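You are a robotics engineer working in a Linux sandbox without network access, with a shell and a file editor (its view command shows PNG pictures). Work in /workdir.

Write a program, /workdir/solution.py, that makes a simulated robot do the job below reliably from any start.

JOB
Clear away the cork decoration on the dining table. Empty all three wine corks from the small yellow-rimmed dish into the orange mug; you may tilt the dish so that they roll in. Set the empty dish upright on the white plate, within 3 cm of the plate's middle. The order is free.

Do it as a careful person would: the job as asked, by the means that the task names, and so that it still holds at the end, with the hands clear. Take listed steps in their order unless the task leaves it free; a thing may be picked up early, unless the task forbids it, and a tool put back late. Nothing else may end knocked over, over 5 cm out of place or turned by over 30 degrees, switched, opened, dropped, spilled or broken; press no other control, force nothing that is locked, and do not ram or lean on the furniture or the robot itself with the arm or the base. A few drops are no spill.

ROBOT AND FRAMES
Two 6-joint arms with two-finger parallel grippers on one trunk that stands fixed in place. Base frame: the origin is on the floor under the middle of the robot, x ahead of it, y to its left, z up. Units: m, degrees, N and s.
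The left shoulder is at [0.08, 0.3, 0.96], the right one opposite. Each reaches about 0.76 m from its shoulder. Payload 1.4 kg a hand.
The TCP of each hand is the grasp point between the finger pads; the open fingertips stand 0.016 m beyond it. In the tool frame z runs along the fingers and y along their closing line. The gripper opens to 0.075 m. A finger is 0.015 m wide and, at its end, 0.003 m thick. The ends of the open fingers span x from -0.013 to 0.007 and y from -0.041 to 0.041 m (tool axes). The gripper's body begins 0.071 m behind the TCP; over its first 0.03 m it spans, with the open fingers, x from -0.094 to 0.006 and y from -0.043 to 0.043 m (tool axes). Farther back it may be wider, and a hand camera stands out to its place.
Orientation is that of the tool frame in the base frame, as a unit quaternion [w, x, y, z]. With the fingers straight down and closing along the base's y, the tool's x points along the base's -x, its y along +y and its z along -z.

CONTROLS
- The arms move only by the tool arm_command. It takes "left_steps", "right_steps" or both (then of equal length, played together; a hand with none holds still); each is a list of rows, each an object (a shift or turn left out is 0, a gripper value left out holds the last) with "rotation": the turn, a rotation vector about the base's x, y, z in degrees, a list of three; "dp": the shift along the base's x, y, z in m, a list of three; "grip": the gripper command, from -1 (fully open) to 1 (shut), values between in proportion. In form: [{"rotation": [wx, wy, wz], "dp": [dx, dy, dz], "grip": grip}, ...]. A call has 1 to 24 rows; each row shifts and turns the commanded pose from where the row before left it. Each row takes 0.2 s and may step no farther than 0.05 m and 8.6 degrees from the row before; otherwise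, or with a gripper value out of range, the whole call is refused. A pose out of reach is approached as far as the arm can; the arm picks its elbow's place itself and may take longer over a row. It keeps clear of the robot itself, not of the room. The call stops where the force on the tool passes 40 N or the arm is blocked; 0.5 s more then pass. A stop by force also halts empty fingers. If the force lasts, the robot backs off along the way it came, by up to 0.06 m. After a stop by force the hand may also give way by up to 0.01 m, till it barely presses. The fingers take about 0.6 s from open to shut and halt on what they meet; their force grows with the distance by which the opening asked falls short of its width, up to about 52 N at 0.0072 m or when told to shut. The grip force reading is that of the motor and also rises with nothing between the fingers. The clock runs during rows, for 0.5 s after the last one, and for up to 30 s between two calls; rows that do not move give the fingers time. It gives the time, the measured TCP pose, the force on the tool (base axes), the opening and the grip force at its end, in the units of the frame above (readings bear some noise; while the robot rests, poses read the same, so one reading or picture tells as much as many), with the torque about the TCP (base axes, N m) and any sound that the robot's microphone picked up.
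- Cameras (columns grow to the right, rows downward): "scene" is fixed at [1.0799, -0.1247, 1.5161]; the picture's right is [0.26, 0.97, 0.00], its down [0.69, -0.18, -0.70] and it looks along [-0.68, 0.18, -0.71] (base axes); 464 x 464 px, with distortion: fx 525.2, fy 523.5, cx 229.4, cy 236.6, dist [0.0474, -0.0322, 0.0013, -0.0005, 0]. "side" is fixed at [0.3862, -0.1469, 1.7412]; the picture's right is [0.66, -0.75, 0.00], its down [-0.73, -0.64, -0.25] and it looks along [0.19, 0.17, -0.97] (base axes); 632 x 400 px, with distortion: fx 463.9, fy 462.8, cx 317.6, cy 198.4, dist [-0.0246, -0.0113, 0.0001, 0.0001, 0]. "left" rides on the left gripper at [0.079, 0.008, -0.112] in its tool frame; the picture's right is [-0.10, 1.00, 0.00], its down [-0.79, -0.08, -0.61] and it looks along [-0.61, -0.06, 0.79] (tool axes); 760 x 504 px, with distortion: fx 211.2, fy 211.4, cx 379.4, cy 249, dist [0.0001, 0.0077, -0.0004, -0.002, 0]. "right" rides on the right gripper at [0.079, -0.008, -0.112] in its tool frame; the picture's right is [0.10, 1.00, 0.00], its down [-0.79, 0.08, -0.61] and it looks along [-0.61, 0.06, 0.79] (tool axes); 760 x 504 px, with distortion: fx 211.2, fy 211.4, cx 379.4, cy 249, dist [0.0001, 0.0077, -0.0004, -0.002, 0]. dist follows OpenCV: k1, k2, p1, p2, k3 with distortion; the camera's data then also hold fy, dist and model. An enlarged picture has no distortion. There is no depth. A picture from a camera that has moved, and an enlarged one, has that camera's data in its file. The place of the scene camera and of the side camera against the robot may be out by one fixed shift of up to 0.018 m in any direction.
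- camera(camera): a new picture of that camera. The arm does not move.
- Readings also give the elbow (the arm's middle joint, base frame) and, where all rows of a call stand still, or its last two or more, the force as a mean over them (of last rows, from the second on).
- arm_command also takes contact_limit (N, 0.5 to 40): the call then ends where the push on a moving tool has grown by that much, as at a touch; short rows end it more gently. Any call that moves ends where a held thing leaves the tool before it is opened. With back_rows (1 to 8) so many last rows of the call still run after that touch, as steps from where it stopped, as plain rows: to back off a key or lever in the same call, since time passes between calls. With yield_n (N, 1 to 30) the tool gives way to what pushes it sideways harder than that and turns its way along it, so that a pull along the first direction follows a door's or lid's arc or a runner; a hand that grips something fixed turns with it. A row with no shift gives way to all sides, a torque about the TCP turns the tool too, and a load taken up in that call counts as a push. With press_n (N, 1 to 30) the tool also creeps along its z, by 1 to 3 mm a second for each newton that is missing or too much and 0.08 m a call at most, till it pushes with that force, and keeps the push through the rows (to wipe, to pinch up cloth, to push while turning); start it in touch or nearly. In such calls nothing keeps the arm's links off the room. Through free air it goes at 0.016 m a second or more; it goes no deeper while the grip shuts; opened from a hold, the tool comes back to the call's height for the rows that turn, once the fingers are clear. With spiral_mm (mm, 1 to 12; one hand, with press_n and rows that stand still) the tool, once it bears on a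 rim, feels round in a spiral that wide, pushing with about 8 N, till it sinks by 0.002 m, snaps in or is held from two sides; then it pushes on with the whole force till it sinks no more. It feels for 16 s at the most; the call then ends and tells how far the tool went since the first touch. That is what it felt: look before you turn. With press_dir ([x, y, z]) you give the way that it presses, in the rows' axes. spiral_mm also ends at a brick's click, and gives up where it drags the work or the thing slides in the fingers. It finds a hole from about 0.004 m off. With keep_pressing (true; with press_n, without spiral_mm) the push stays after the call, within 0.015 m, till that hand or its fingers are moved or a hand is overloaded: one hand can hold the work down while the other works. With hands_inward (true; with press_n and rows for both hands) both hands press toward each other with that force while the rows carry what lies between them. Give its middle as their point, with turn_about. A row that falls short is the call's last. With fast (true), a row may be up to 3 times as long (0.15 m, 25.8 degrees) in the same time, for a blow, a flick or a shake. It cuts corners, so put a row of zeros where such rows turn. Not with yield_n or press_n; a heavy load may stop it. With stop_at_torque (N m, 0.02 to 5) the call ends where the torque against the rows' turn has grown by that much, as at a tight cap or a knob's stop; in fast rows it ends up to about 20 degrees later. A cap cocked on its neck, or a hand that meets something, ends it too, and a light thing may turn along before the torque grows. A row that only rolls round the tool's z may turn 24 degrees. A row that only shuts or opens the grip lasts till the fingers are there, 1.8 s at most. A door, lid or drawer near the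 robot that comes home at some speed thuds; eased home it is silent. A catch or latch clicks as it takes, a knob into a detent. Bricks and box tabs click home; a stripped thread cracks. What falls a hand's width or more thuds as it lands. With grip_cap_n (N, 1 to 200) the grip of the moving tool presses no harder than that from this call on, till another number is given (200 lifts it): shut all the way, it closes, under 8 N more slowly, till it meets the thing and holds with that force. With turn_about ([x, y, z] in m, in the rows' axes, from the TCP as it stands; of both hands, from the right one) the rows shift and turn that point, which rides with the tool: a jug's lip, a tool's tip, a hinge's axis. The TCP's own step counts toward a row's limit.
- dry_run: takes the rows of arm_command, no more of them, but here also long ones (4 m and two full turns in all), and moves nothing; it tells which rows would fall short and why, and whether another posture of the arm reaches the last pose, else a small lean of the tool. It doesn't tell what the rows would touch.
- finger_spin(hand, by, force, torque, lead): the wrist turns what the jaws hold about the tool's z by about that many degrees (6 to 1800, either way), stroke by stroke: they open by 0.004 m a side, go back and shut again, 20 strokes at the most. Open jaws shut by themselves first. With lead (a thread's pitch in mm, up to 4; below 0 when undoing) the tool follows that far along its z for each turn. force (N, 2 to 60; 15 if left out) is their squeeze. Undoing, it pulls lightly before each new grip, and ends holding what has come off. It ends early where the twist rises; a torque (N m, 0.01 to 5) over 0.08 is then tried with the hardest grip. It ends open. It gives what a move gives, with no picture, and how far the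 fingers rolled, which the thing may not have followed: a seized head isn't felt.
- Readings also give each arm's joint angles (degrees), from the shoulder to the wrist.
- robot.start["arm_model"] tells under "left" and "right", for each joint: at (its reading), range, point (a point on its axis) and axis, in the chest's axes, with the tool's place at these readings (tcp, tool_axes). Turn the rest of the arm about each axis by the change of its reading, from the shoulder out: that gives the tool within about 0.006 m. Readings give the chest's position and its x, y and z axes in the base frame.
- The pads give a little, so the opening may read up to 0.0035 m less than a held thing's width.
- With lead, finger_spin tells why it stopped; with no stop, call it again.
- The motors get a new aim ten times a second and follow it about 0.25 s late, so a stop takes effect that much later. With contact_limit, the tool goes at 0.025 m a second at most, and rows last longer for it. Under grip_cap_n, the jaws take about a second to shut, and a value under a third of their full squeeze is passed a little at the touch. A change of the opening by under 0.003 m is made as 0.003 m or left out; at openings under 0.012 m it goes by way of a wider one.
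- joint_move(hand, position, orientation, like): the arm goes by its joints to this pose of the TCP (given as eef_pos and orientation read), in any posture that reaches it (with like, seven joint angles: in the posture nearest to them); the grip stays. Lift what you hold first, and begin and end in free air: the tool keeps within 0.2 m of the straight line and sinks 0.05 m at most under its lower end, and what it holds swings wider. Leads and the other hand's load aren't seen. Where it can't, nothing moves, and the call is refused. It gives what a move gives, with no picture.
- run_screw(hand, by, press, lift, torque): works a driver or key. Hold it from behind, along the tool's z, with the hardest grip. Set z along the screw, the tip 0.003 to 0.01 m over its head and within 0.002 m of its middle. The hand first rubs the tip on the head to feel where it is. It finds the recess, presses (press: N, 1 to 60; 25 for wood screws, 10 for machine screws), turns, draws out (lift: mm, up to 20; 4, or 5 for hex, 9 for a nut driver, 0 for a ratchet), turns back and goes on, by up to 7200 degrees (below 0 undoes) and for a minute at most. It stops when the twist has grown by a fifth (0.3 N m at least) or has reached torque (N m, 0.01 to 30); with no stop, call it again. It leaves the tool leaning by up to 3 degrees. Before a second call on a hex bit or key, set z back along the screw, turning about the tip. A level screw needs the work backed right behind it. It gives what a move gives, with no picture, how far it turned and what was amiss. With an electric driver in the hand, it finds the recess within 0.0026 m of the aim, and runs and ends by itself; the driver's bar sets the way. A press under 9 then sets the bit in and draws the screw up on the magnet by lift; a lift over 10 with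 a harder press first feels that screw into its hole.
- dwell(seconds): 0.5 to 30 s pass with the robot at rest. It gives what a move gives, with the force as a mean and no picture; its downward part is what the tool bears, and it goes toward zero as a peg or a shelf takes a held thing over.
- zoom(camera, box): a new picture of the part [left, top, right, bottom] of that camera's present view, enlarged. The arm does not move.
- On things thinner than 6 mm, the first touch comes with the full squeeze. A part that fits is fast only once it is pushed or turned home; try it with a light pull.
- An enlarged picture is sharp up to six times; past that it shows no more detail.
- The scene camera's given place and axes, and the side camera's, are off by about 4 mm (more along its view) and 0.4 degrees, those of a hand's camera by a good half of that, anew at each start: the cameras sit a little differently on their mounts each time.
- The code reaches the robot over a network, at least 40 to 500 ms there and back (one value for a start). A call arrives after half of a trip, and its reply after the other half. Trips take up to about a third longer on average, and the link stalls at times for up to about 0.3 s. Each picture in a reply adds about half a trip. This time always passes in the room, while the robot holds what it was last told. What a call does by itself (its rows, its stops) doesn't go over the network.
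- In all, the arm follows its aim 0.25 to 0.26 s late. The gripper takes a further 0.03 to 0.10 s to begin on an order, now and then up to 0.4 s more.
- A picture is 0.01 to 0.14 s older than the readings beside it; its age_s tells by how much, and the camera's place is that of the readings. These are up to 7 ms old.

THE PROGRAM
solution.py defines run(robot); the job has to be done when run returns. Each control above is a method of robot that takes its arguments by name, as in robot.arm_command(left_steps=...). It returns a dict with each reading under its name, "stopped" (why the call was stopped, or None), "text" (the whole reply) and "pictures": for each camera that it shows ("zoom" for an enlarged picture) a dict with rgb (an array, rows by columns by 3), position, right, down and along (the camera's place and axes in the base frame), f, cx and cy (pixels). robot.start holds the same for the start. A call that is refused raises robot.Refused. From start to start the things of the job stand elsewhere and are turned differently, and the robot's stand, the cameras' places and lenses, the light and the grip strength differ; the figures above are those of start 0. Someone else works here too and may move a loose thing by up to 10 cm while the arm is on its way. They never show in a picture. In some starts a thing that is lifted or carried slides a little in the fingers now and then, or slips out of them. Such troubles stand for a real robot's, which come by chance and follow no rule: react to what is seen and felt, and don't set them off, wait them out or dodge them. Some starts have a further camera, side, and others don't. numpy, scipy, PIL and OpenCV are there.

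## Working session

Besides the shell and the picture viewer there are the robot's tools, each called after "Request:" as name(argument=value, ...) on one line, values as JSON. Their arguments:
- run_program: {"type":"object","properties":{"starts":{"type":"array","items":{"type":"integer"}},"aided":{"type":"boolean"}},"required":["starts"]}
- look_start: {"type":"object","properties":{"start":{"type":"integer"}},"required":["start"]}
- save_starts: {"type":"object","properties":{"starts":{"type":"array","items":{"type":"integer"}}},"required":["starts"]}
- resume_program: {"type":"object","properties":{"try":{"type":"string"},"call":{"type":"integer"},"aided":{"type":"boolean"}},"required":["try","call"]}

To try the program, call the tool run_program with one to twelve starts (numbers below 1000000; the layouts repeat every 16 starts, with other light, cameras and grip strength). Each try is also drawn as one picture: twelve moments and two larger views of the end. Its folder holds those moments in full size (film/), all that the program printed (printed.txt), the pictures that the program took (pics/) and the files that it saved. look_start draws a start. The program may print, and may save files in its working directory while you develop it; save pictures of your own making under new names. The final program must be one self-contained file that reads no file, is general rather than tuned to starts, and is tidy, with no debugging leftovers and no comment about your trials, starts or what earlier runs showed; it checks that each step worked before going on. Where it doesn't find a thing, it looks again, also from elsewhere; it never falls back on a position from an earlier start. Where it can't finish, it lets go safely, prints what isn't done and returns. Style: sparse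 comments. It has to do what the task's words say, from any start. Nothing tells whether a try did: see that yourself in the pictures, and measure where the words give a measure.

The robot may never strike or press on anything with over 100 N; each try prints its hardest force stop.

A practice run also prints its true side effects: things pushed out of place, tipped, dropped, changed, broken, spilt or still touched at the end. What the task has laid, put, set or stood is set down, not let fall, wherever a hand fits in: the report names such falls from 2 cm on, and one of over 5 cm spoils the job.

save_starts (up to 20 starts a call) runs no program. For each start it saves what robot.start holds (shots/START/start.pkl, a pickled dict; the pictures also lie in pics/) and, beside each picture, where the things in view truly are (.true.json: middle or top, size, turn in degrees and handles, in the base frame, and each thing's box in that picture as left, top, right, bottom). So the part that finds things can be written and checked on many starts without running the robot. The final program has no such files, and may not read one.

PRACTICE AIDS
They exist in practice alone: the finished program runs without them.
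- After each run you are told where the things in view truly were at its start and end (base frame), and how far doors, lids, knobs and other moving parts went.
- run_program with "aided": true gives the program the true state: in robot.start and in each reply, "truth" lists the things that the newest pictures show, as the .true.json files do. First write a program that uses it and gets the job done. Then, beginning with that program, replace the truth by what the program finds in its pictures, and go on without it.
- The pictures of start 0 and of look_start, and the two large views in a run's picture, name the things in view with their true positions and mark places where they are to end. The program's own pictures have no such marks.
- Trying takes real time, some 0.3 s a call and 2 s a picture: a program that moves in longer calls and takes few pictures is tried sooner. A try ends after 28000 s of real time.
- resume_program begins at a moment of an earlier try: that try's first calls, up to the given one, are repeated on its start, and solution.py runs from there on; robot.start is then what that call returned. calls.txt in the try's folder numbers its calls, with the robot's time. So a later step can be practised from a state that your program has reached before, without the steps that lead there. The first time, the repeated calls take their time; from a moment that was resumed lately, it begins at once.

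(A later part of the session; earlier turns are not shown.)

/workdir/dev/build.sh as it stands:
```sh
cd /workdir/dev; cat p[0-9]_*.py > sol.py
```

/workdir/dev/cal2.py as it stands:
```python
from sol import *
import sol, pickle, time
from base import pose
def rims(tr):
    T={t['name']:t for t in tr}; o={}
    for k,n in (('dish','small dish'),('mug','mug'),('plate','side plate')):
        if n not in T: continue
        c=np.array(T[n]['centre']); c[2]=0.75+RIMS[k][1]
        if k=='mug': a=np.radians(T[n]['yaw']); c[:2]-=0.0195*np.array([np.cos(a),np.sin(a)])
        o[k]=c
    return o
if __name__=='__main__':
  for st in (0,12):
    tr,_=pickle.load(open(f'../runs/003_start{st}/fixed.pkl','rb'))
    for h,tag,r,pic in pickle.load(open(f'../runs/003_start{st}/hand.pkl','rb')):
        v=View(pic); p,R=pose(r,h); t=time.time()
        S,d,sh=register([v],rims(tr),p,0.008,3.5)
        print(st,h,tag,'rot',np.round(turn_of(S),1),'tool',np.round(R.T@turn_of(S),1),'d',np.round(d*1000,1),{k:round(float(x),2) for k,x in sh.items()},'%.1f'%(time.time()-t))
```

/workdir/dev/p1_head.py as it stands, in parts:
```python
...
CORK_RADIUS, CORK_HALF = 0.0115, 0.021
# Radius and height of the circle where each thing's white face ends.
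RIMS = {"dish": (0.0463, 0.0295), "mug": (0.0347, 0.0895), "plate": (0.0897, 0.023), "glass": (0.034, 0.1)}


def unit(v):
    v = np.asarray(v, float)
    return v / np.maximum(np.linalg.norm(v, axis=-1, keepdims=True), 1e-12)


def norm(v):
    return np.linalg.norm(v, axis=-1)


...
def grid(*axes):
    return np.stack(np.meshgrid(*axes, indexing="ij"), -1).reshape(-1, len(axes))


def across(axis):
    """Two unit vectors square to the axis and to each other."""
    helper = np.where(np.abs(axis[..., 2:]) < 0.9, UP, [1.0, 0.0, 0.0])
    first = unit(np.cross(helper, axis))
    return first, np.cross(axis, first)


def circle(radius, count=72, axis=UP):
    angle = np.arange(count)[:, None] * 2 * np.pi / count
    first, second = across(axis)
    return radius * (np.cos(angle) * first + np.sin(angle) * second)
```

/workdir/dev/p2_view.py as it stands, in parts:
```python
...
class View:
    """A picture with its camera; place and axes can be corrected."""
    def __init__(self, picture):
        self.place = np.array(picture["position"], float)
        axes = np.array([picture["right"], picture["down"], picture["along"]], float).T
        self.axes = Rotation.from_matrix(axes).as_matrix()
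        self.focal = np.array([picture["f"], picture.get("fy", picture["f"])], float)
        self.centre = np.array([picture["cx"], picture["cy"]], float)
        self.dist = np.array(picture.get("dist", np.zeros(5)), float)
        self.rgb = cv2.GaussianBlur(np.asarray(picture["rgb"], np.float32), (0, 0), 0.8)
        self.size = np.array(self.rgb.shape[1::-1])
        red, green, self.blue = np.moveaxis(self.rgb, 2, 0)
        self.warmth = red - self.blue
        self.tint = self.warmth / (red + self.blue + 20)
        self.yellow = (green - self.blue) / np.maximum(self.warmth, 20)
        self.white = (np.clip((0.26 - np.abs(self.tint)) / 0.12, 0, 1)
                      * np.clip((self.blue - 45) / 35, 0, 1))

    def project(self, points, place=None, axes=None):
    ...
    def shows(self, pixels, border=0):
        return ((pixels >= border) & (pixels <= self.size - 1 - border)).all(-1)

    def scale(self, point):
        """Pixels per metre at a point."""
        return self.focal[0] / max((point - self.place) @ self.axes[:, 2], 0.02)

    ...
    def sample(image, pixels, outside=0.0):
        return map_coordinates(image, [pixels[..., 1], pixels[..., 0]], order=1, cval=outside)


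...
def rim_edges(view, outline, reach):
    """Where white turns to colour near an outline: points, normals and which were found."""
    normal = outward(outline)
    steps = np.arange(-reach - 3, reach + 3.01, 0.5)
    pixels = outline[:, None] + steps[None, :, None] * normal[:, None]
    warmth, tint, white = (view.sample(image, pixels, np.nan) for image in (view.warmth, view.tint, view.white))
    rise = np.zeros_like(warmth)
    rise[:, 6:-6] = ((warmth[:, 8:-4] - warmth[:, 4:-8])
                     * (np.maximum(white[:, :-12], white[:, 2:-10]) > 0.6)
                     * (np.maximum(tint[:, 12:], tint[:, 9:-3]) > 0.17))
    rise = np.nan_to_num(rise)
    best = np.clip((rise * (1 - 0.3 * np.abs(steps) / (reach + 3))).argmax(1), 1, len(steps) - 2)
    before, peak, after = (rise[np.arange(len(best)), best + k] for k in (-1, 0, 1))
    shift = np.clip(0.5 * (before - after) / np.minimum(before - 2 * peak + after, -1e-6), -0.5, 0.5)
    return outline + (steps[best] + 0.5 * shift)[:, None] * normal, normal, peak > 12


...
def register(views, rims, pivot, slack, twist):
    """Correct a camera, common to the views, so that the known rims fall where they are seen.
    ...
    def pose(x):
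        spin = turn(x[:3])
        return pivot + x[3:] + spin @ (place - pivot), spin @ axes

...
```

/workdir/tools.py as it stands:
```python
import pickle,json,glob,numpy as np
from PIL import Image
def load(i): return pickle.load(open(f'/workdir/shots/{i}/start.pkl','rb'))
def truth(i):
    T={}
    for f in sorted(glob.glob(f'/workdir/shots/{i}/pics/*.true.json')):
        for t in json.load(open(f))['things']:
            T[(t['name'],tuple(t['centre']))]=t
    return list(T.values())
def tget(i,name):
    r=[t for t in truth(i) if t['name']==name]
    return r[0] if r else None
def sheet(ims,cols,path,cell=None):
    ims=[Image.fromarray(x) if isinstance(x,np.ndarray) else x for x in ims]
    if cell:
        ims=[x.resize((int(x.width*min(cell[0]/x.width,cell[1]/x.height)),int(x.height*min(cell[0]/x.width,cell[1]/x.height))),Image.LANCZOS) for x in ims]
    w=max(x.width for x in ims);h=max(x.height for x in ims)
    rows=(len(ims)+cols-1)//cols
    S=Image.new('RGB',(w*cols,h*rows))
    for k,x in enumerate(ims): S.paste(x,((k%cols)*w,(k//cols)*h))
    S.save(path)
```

View /workdir/pics/a.png

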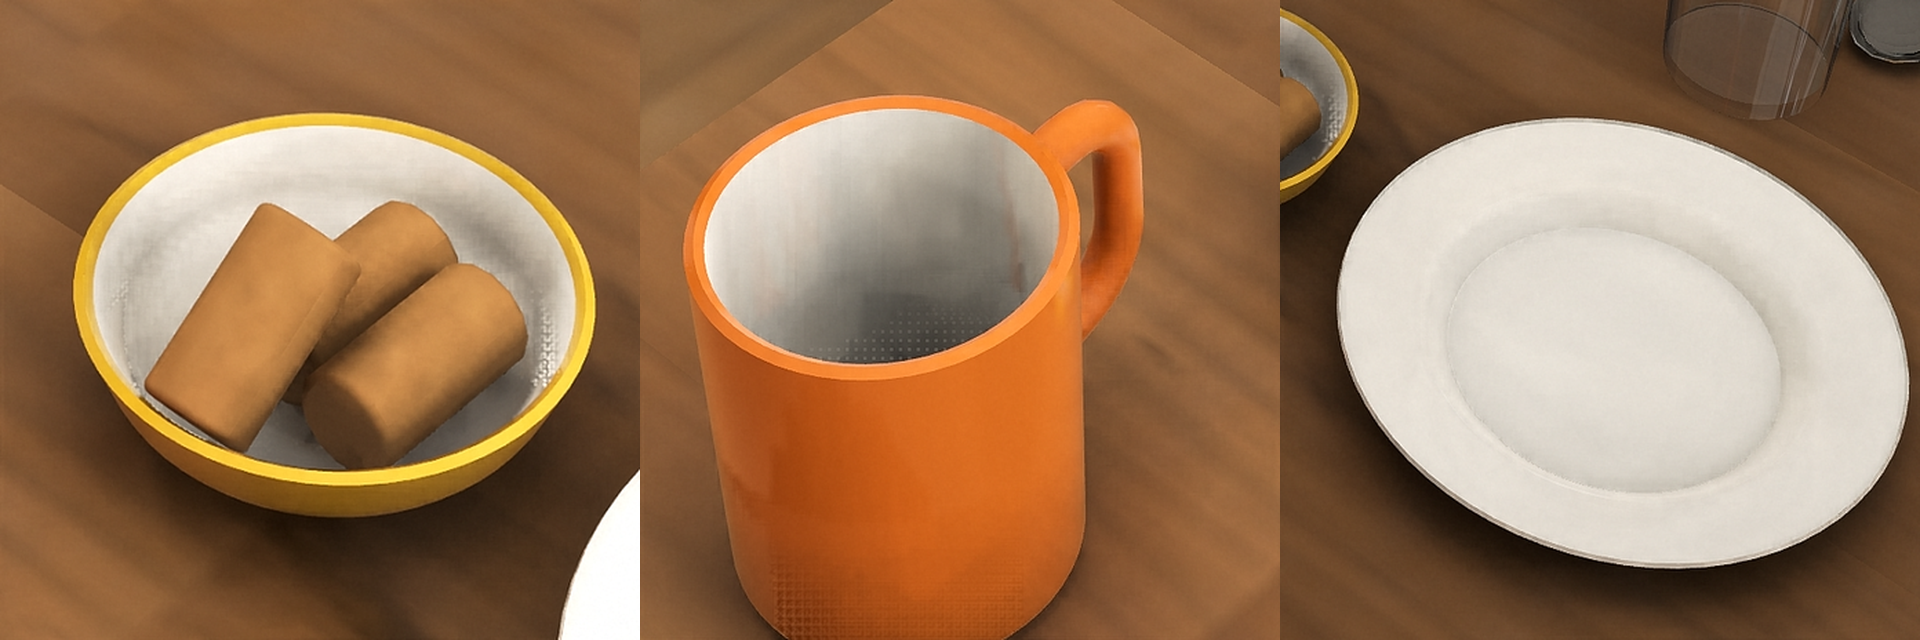

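```bash
cd /workdir/dev; python3 - <<'E'
s=open('p2_view.py').read()
s=s.replace('''    warmth, tint, white = (view.sample(image, pixels, np.nan) for image in (view.warmth, view.tint, view.white))
    rise = np.zeros_like(warmth)
    rise[:, 6:-6] = ((warmth[:, 8:-4] - warmth[:, 4:-8])''','''    colour, tint, white = (view.sample(image, pixels, np.nan) for image in (view.colour, view.tint, view.white))
    rise = np.zeros_like(colour)
    rise[:, 6:-6] = ((colour[:, 8:-4] - colour[:, 4:-8])''')
s=s.replace('''        self.warmth = red - self.blue
        self.tint = self.warmth / (red + self.blue + 20)
        self.yellow = (green - self.blue) / np.maximum(self.warmth, 20)
''','''        self.colour = red - 1.6 * self.blue
        self.tint = (red - self.blue) / (red + self.blue + 20)
        self.yellow = (green - self.blue) / np.maximum(red - self.blue, 20)
''').replace("peak > 12","peak > 16")
open('p2_view.py','w').write(s)
s=open('p1_head.py').read()
s=s.replace('''"dish": (0.0463, 0.0295), "mug": (0.0347, 0.0895), "plate": (0.0897, 0.023)''','''"dish": (0.0464, 0.027), "mug": (0.035, 0.09), "plate": (0.09, 0.021)''')
s=s.replace('''

def unit(v)''','''
# The dish's inner and outer face: distance from its axis, height over the table.
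BOWL_INNER = np.array([[0, 0.006], [0.022, 0.0065], [0.03, 0.01], [0.036, 0.0145], [0.042, 0.0215], [0.0464, 0.028]])
BOWL_OUTER = np.array([[0, 0], [0.024, 0], [0.032, 0.0055], [0.039, 0.012], [0.045, 0.02], [0.05, 0.028]])


def unit(v)''',1)
open('p1_head.py','w').write(s)
E
cat > p3_corks.py <<'E'
# ---------------------------------------------------------------- corks

@dataclass
class Cork:
    centre: np.ndarray
    axis: np.ndarray

    def distance(self, points):
        """Signed distance of points from the cork's surface."""
        offset = points - self.centre
        along = offset @ self.axis
        radial = np.sqrt(np.maximum((offset * offset).sum(-1) - along ** 2, 0))
        return corner_distance(radial - CORK_RADIUS, np.abs(along) - CORK_HALF)

    def surface(self):
        ring = circle(CORK_RADIUS, 10, self.axis)
        return np.vstack([self.centre + ring + s * self.axis for s in np.linspace(-CORK_HALF, CORK_HALF, 5)])


def corner_distance(a, b):
    return np.hypot(np.maximum(a, 0), np.maximum(b, 0)) + np.minimum(np.maximum(a, b), 0)


class Silhouette:
    """What one camera sees through a level window: cork, no cork, or nothing known."""

    PITCH = 0.0008

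    def __init__(self, view, middle, half):
        self.eye, self.middle, self.half = view.place.copy(), middle, half
        side = np.arange(-half, half + 1e-9, self.PITCH)
        self.points = middle + grid(side, side, [0.0]).reshape(len(side), len(side), 3)
        self.pixels = view.project(self.points)
        self.known = view.shows(self.pixels)
        self.cork = np.zeros_like(self.known)

    def room(self, points):
        """How far the sight line to each point is from any that shows no cork; below 0 on those."""
        clear = (self.known & ~self.cork).astype(np.uint8)
        field = cv2.distanceTransform(1 - clear, cv2.DIST_L2, 5) - cv2.distanceTransform(clear, cv2.DIST_L2, 5)
        reach = (self.middle[2] - self.eye[2]) / (points[..., 2:] - self.eye[2])
        cells = ((self.eye + (points - self.eye) * reach - self.middle)[..., :2] + self.half) / self.PITCH
        room = map_coordinates(np.minimum(field, 40), [cells[..., 0], cells[..., 1]], order=1, cval=40)
        return room * self.PITCH / reach[..., 0]

    def rays(self, mask):
        direction = unit(self.points[mask] - self.eye)
        return np.c_[direction, np.cross(direction, self.eye)]

    def sparse(self, every):
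        mask = np.zeros_like(self.known)
        mask[::every, ::every] = True
        mask &= self.known
        return self.rays(mask), self.cork[mask]

    def border(self):
        """Rays on both sides of the corks' outline."""
        near = [cv2.dilate(m.astype(np.uint8), cv2.getStructuringElement(cv2.MORPH_CROSS, (3, 3))) > 0
                for m in (self.known & self.cork, self.known & ~self.cork)]
        return self.rays(near[0] & near[1] & self.known)


def ray_gap(rays, centres, axes):
    """By how much each ray misses each cork; below 0 for a hit. Rays are direction and moment."""
    direction, moment = rays[:, :3], rays[:, 3:]
    cos = axes @ direction.T
    sin = np.sqrt(np.maximum(1 - cos ** 2, 1e-6))
    side = (axes @ moment.T - np.cross(centres, axes) @ direction.T) / sin
    along = (axes @ np.cross(moment, direction).T - (centres * axes).sum(1)[:, None]
             + (centres @ direction.T) * cos) / sin
    arc = np.sqrt(np.maximum(CORK_RADIUS ** 2 - side ** 2, 1e-7))
    slope = np.minimum(np.abs(cos * side) / arc, 3)
    end = (np.abs(along) - CORK_HALF * sin - np.abs(cos) * arc) / np.sqrt(1 + slope ** 2)
    return corner_distance(np.abs(side) - CORK_RADIUS, end)


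def cork_axes(steepest):
    axes = [[np.cos(a) * np.cos(e), np.sin(a) * np.cos(e), np.sin(e)]
            for e in np.radians(np.arange(0, steepest + 1, 15))
            for a in np.linspace(0, 2 * np.pi if e else np.pi, max(1, int(24 * np.cos(e))) if e else 15, False)]
    return np.array(axes)


def possible_corks(silhouettes, centres, axes, floor):
    """The poses, out of all given centres and axes, that stay within every silhouette and over the floor."""
    def room(points):
        return np.min([s.room(points) for s in silhouettes] + [points[..., 2] - floor(points)], 0)

    centres = centres[room(centres) > CORK_RADIUS - 0.003]
    centres, axes = np.repeat(centres, len(axes), 0), np.tile(axes, (len(centres), 1))
    for sign in (1, -1):
        keep = room(centres + sign * (CORK_HALF - 0.005) * axes) > 0.002
        centres, axes = centres[keep], axes[keep]
    first, second = across(axes)
    excess = np.zeros(len(centres))
    for sign, angle in product((1, -1), np.arange(6) * np.pi / 3):
        edge = centres + sign * CORK_HALF * axes + CORK_RADIUS * (np.cos(angle) * first + np.sin(angle) * second)
        excess += np.minimum(room(edge), 0) ** 2
        keep = excess < 0.009 ** 2
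        centres, axes, first, second, excess = (a[keep] for a in (centres, axes, first, second, excess))
    return centres, axes


def refine_corks(corks, silhouettes, floor):
    """Fit the corks to the outlines; returns them and the misfit as a share of the cork area."""
    border = np.vstack([s.border() for s in silhouettes])
    rays, is_cork = (np.concatenate(part) for part in zip(*(s.sparse(3) for s in silhouettes)))
    border, sign = border[::2], np.where(is_cork, 1, -1)
    start = np.array([c.centre for c in corks])
    axes = np.array([c.axis for c in corks])
    first, second = across(axes)

    def unpack(x):
        x = x.reshape(-1, 5)
        return start + x[:, :3], unit(axes + (x[:, 3:4] * first + x[:, 4:] * second) / CORK_HALF)

    def misfit(x):
        centres, directions = unpack(x)
        ends = np.stack([centres + s * (CORK_HALF - 0.006) * directions for s in (-1, -0.5, 0, 0.5, 1)], 1)
        parts = [ray_gap(border, centres, directions).min(0),
                 np.maximum(sign * ray_gap(rays, centres, directions).min(0), 0),
                 np.minimum(ends[..., 2] - floor(ends) - CORK_RADIUS + 0.002, 0).ravel() * 3, 0.1 * x]
        for i in range(len(corks)):
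            gaps = Cork(centres[i], directions[i]).distance(np.delete(ends[:, 1:4], i, 0))
            parts.append(3 * np.minimum(gaps - CORK_RADIUS + 0.001, 0).ravel())
        return np.concatenate(parts)

    fit = least_squares(misfit, np.zeros(5 * len(corks)), loss="soft_l1", f_scale=0.0007, x_scale=0.001,
                        max_nfev=25, ftol=1e-3, gtol=None)
    centres, axes = unpack(fit.x)
    wrong = np.clip(sign * ray_gap(rays, centres, axes).min(0) / 0.0015, 0, 1).sum()
    return [Cork(*pose) for pose in zip(centres, axes)], wrong / max(is_cork.sum(), 1)


def fit_corks(silhouettes, centres, axes, floor, most):
    """The fewest corks that explain the silhouettes, and the share left unexplained."""
    rays, is_cork = (np.concatenate(part) for part in zip(*(s.sparse(4) for s in silhouettes)))
    if is_cork.sum() < 14 * len(silhouettes):
        return [], 0.0
    centres, axes = possible_corks(silhouettes, centres, axes, floor)
    if not len(centres):
        return [], 1.0
    random = np.random.default_rng(0)
    pick = random.permutation(len(centres))[:16000]
    centres, axes = centres[pick], axes[pick]
    hits = np.vstack([ray_gap(rays, centres[i:i + 500], axes[i:i + 500]) < 0 for i in range(0, len(pick), 500)])
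    cover, cost = hits[:, is_cork].astype(np.float32), hits[:, ~is_cork].sum(1)
    cores = np.stack([centres + s * (CORK_HALF - CORK_RADIUS) * axes for s in (-1, 0, 1)], 1)

    def gains(others):
        gain = cover @ (1 - cover[others].max(0, initial=0)) - cost
        for i in others:
            gap = Cork(centres[i], axes[i]).distance(cores).min(1)
            gain = gain - 5e3 * np.maximum(CORK_RADIUS - 0.003 - gap, 0)
        return gain

    best = [], 1.0
    for count in range(1, most + 1):
        sets = {}
        for _ in range(1 if count == 1 else 24):
            chosen = list(random.integers(len(centres), size=count - 1))
            for _ in range(3 * count):
                others = chosen[len(chosen) + 1 - count:]
                gain = gains(others)
                chosen = others + [int(gain.argmax())]
            sets[tuple(sorted(chosen))] = gain.max() + cover[others].max(0, initial=0).sum() - cost[others].sum()
        ranked = sorted(sets, key=sets.get, reverse=True)
        if count < most and sets[ranked[0]] < 0.7 * is_cork.sum():
            continue
        fits = [refine_corks([Cork(centres[i], axes[i]) for i in chosen], silhouettes, floor) for chosen in ranked[:4]]
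        fit = min(fits, key=lambda f: f[1])
        if fit[1] < 0.7 * best[1]:
            best = fit
        if best[1] < 0.04:
            break
    return best


def dish_silhouette(view, dish, hidden):
    """The corks against the dish's white inside; None where the dish is not in clear view."""
    radius = RIMS["dish"][0]
    seen = Silhouette(view, dish, radius)
    reach = norm(seen.points - dish)
    seen.known &= (reach < radius - max(0.0012, 2 / view.scale(dish))) & ~hidden(seen.eye, seen.points)
    if seen.known.sum() < 0.6 * (reach < radius).sum():
        return None
    tint = view.sample(view.tint, seen.pixels)
    white = np.percentile(tint[seen.known], 25)
    cork = seen.known & (tint > white + 0.14)
    seen.cork = cv2.morphologyEx(cork.astype(np.uint8), cv2.MORPH_OPEN, np.ones((3, 3), np.uint8)) > 0
    return seen


def corks_in_dish(silhouettes, dish, most):
    table = dish[2] - RIMS["dish"][1]
    side = np.arange(-0.04, 0.0401, 0.0025)
    offsets = grid(side, side, np.arange(0.0175, 0.05, 0.003))
    centres = offsets[norm(offsets[:, :2]) < 0.041] + [dish[0], dish[1], table]

    def floor(points):
        return table + np.interp(norm(points[..., :2] - dish[:2]), *BOWL_INNER.T) - 0.001

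    return fit_corks(silhouettes, centres, cork_axes(90), floor, most)


E
sh build.sh
cat > t_cork.py <<'E'
from cal2 import *
import sys; sys.path.insert(0,'..')
from tools import sheet
def draw(v,corks,c,half=0.07,size=400):
    u=v.project(c); k=size/(2*half*v.scale(c))
    M=np.array([[k,0,size/2-k*u[0]],[0,k,size/2-k*u[1]]])
    im=cv2.warpAffine(np.uint8(v.rgb),M,(size,size),flags=cv2.INTER_CUBIC)
    for q in corks:
        P=np.vstack([q.centre+circle(CORK_RADIUS,24,q.axis)+s*CORK_HALF*q.axis for s in (-1,1)])
        cv2.polylines(im,[cv2.convexHull(np.int32((v.project(P)@M[:,:2].T+M[:,2])*16))],True,(0,0,255),1,cv2.LINE_AA,4)
    return im
if __name__=='__main__':
  ims=[]
  for st in (0,12):
    tr,fx=pickle.load(open(f'../runs/003_start{st}/fixed.pkl','rb')); RR=rims(tr); V=[]
    for cam in ('scene','side'):
        vs=[View(p) for c,n,p in fx if c==cam]; print(register(vs,RR,vs[0].place,0.012,0.5)[2]); V.append(vs[0])
    H=pickle.load(open(f'../runs/003_start{st}/hand.pkl','rb'))
    for i in (6,22):
        h,tag,r,pic=H[i]; v=View(pic); register([v],RR,pose(r,h)[0],0.008,3.5); V.append(v)
    S=[dish_silhouette(v,RR['dish'],lambda e,p:np.zeros(p.shape[:-1],bool)) for v in V]
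    for sel in ((0,1,2,3),(0,2,3),(0,2),(0,1),(2,3)):
        t=time.time(); corks,bad=corks_in_dish([S[i] for i in sel],RR['dish'],3)
        out=[]
        for q in tr:
            if q['name']=='wine cork':
                c=min(corks,key=lambda c:norm(c.centre-q['centre'])); a=c.axis*np.sign(c.axis[0])
                out.append((np.round((c.centre-q['centre'])*1000,1).tolist(),round(np.degrees(np.arctan2(a[1],a[0]))),round(np.degrees(np.arcsin(a[2])))))
        print(st,sel,len(corks),'%.3f %.1fs'%(bad,time.time()-t),out)
        if len(sel)==4: ims+=[draw(v,corks,RR['dish']) for v in V]
  sheet(ims,4,'../pics/a.png')
E
python3 t_cork.py
```

```text
{'dish': np.float64(0.9166666666666666), 'mug': np.float64(0.9722222222222222), 'plate': np.float64(1.0)}
{'dish': np.float64(0.9305555555555556), 'mug': np.float64(1.0), 'plate': np.float64(0.9166666666666666)}
0 (0, 1, 2, 3) 3 0.007 4.8s [([0.6, -0.2, -0.6], -46, 2), ([0.5, -0.3, -0.3], -44, -34), ([0.4, -1.1, -0.4], -47, 0)]
0 (0, 2, 3) 3 0.008 4.4s [([-0.3, 0.0, 0.3], -50, 10), ([0.5, -0.3, -0.3], -44, -34), ([0.6, -1.2, -0.3], -47, 0)]
0 (0, 2) 3 0.008 3.4s [([0.6, -0.6, -0.4], -47, 2), ([0.3, -0.3, -0.3], -45, -35), ([0.7, -1.3, -0.3], -47, 1)]
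0 (0, 1) 3 0.004 3.9s [([0.5, -0.8, -0.1], -47, 3), ([0.6, -0.3, 0.1], -45, -35), ([0.3, -1.1, -0.7], -46, 2)]
0 (2, 3) 3 0.002 4.3s [([-1.3, -0.6, 3.1], -35, -22), ([-4.7, 2.6, 5.0], -50, -27), ([1.1, -1.1, -0.6], -39, -12)]
{'dish': np.float64(0.8888888888888888), 'mug': np.float64(0.9583333333333334), 'plate': np.float64(0.9305555555555556)}
{'dish': np.float64(0.9305555555555556), 'mug': np.float64(1.0)}
12 (0, 1, 2, 3) 3 0.009 4.4s [([0.2, -0.3, -0.1], -47, 3), ([0.6, 0.2, 0.1], -44, -35), ([0.6, -0.0, -0.0], -47, 0)]
12 (0, 2, 3) 3 0.009 5.2s [([0.5, -0.3, 0.0], -48, 5), ([0.7, 0.2, 0.1], -44, -35), ([1.2, -0.4, -0.0], -47, -1)]
12 (0, 2) 3 0.009 4.1s [([0.3, -0.8, -0.1], -48, 4), ([0.7, 0.1, 0.0], -44, -35), ([1.2, -0.4, -0.1], -47, 0)]
12 (0, 1) 3 0.005 4.3s [([-0.1, -0.6, -1.2], -47, 1), ([0.5, 0.1, -0.3], -45, -35), ([0.1, -0.1, -1.2], -46, 3)]
12 (2, 3) 2 0.031 2.4s [([14.1, -15.7, 28.1], -55, -22), ([-8.9, 6.3, 10.1], -55, -22), ([-6.9, -25.7, 24.1], -55, -22)]
```

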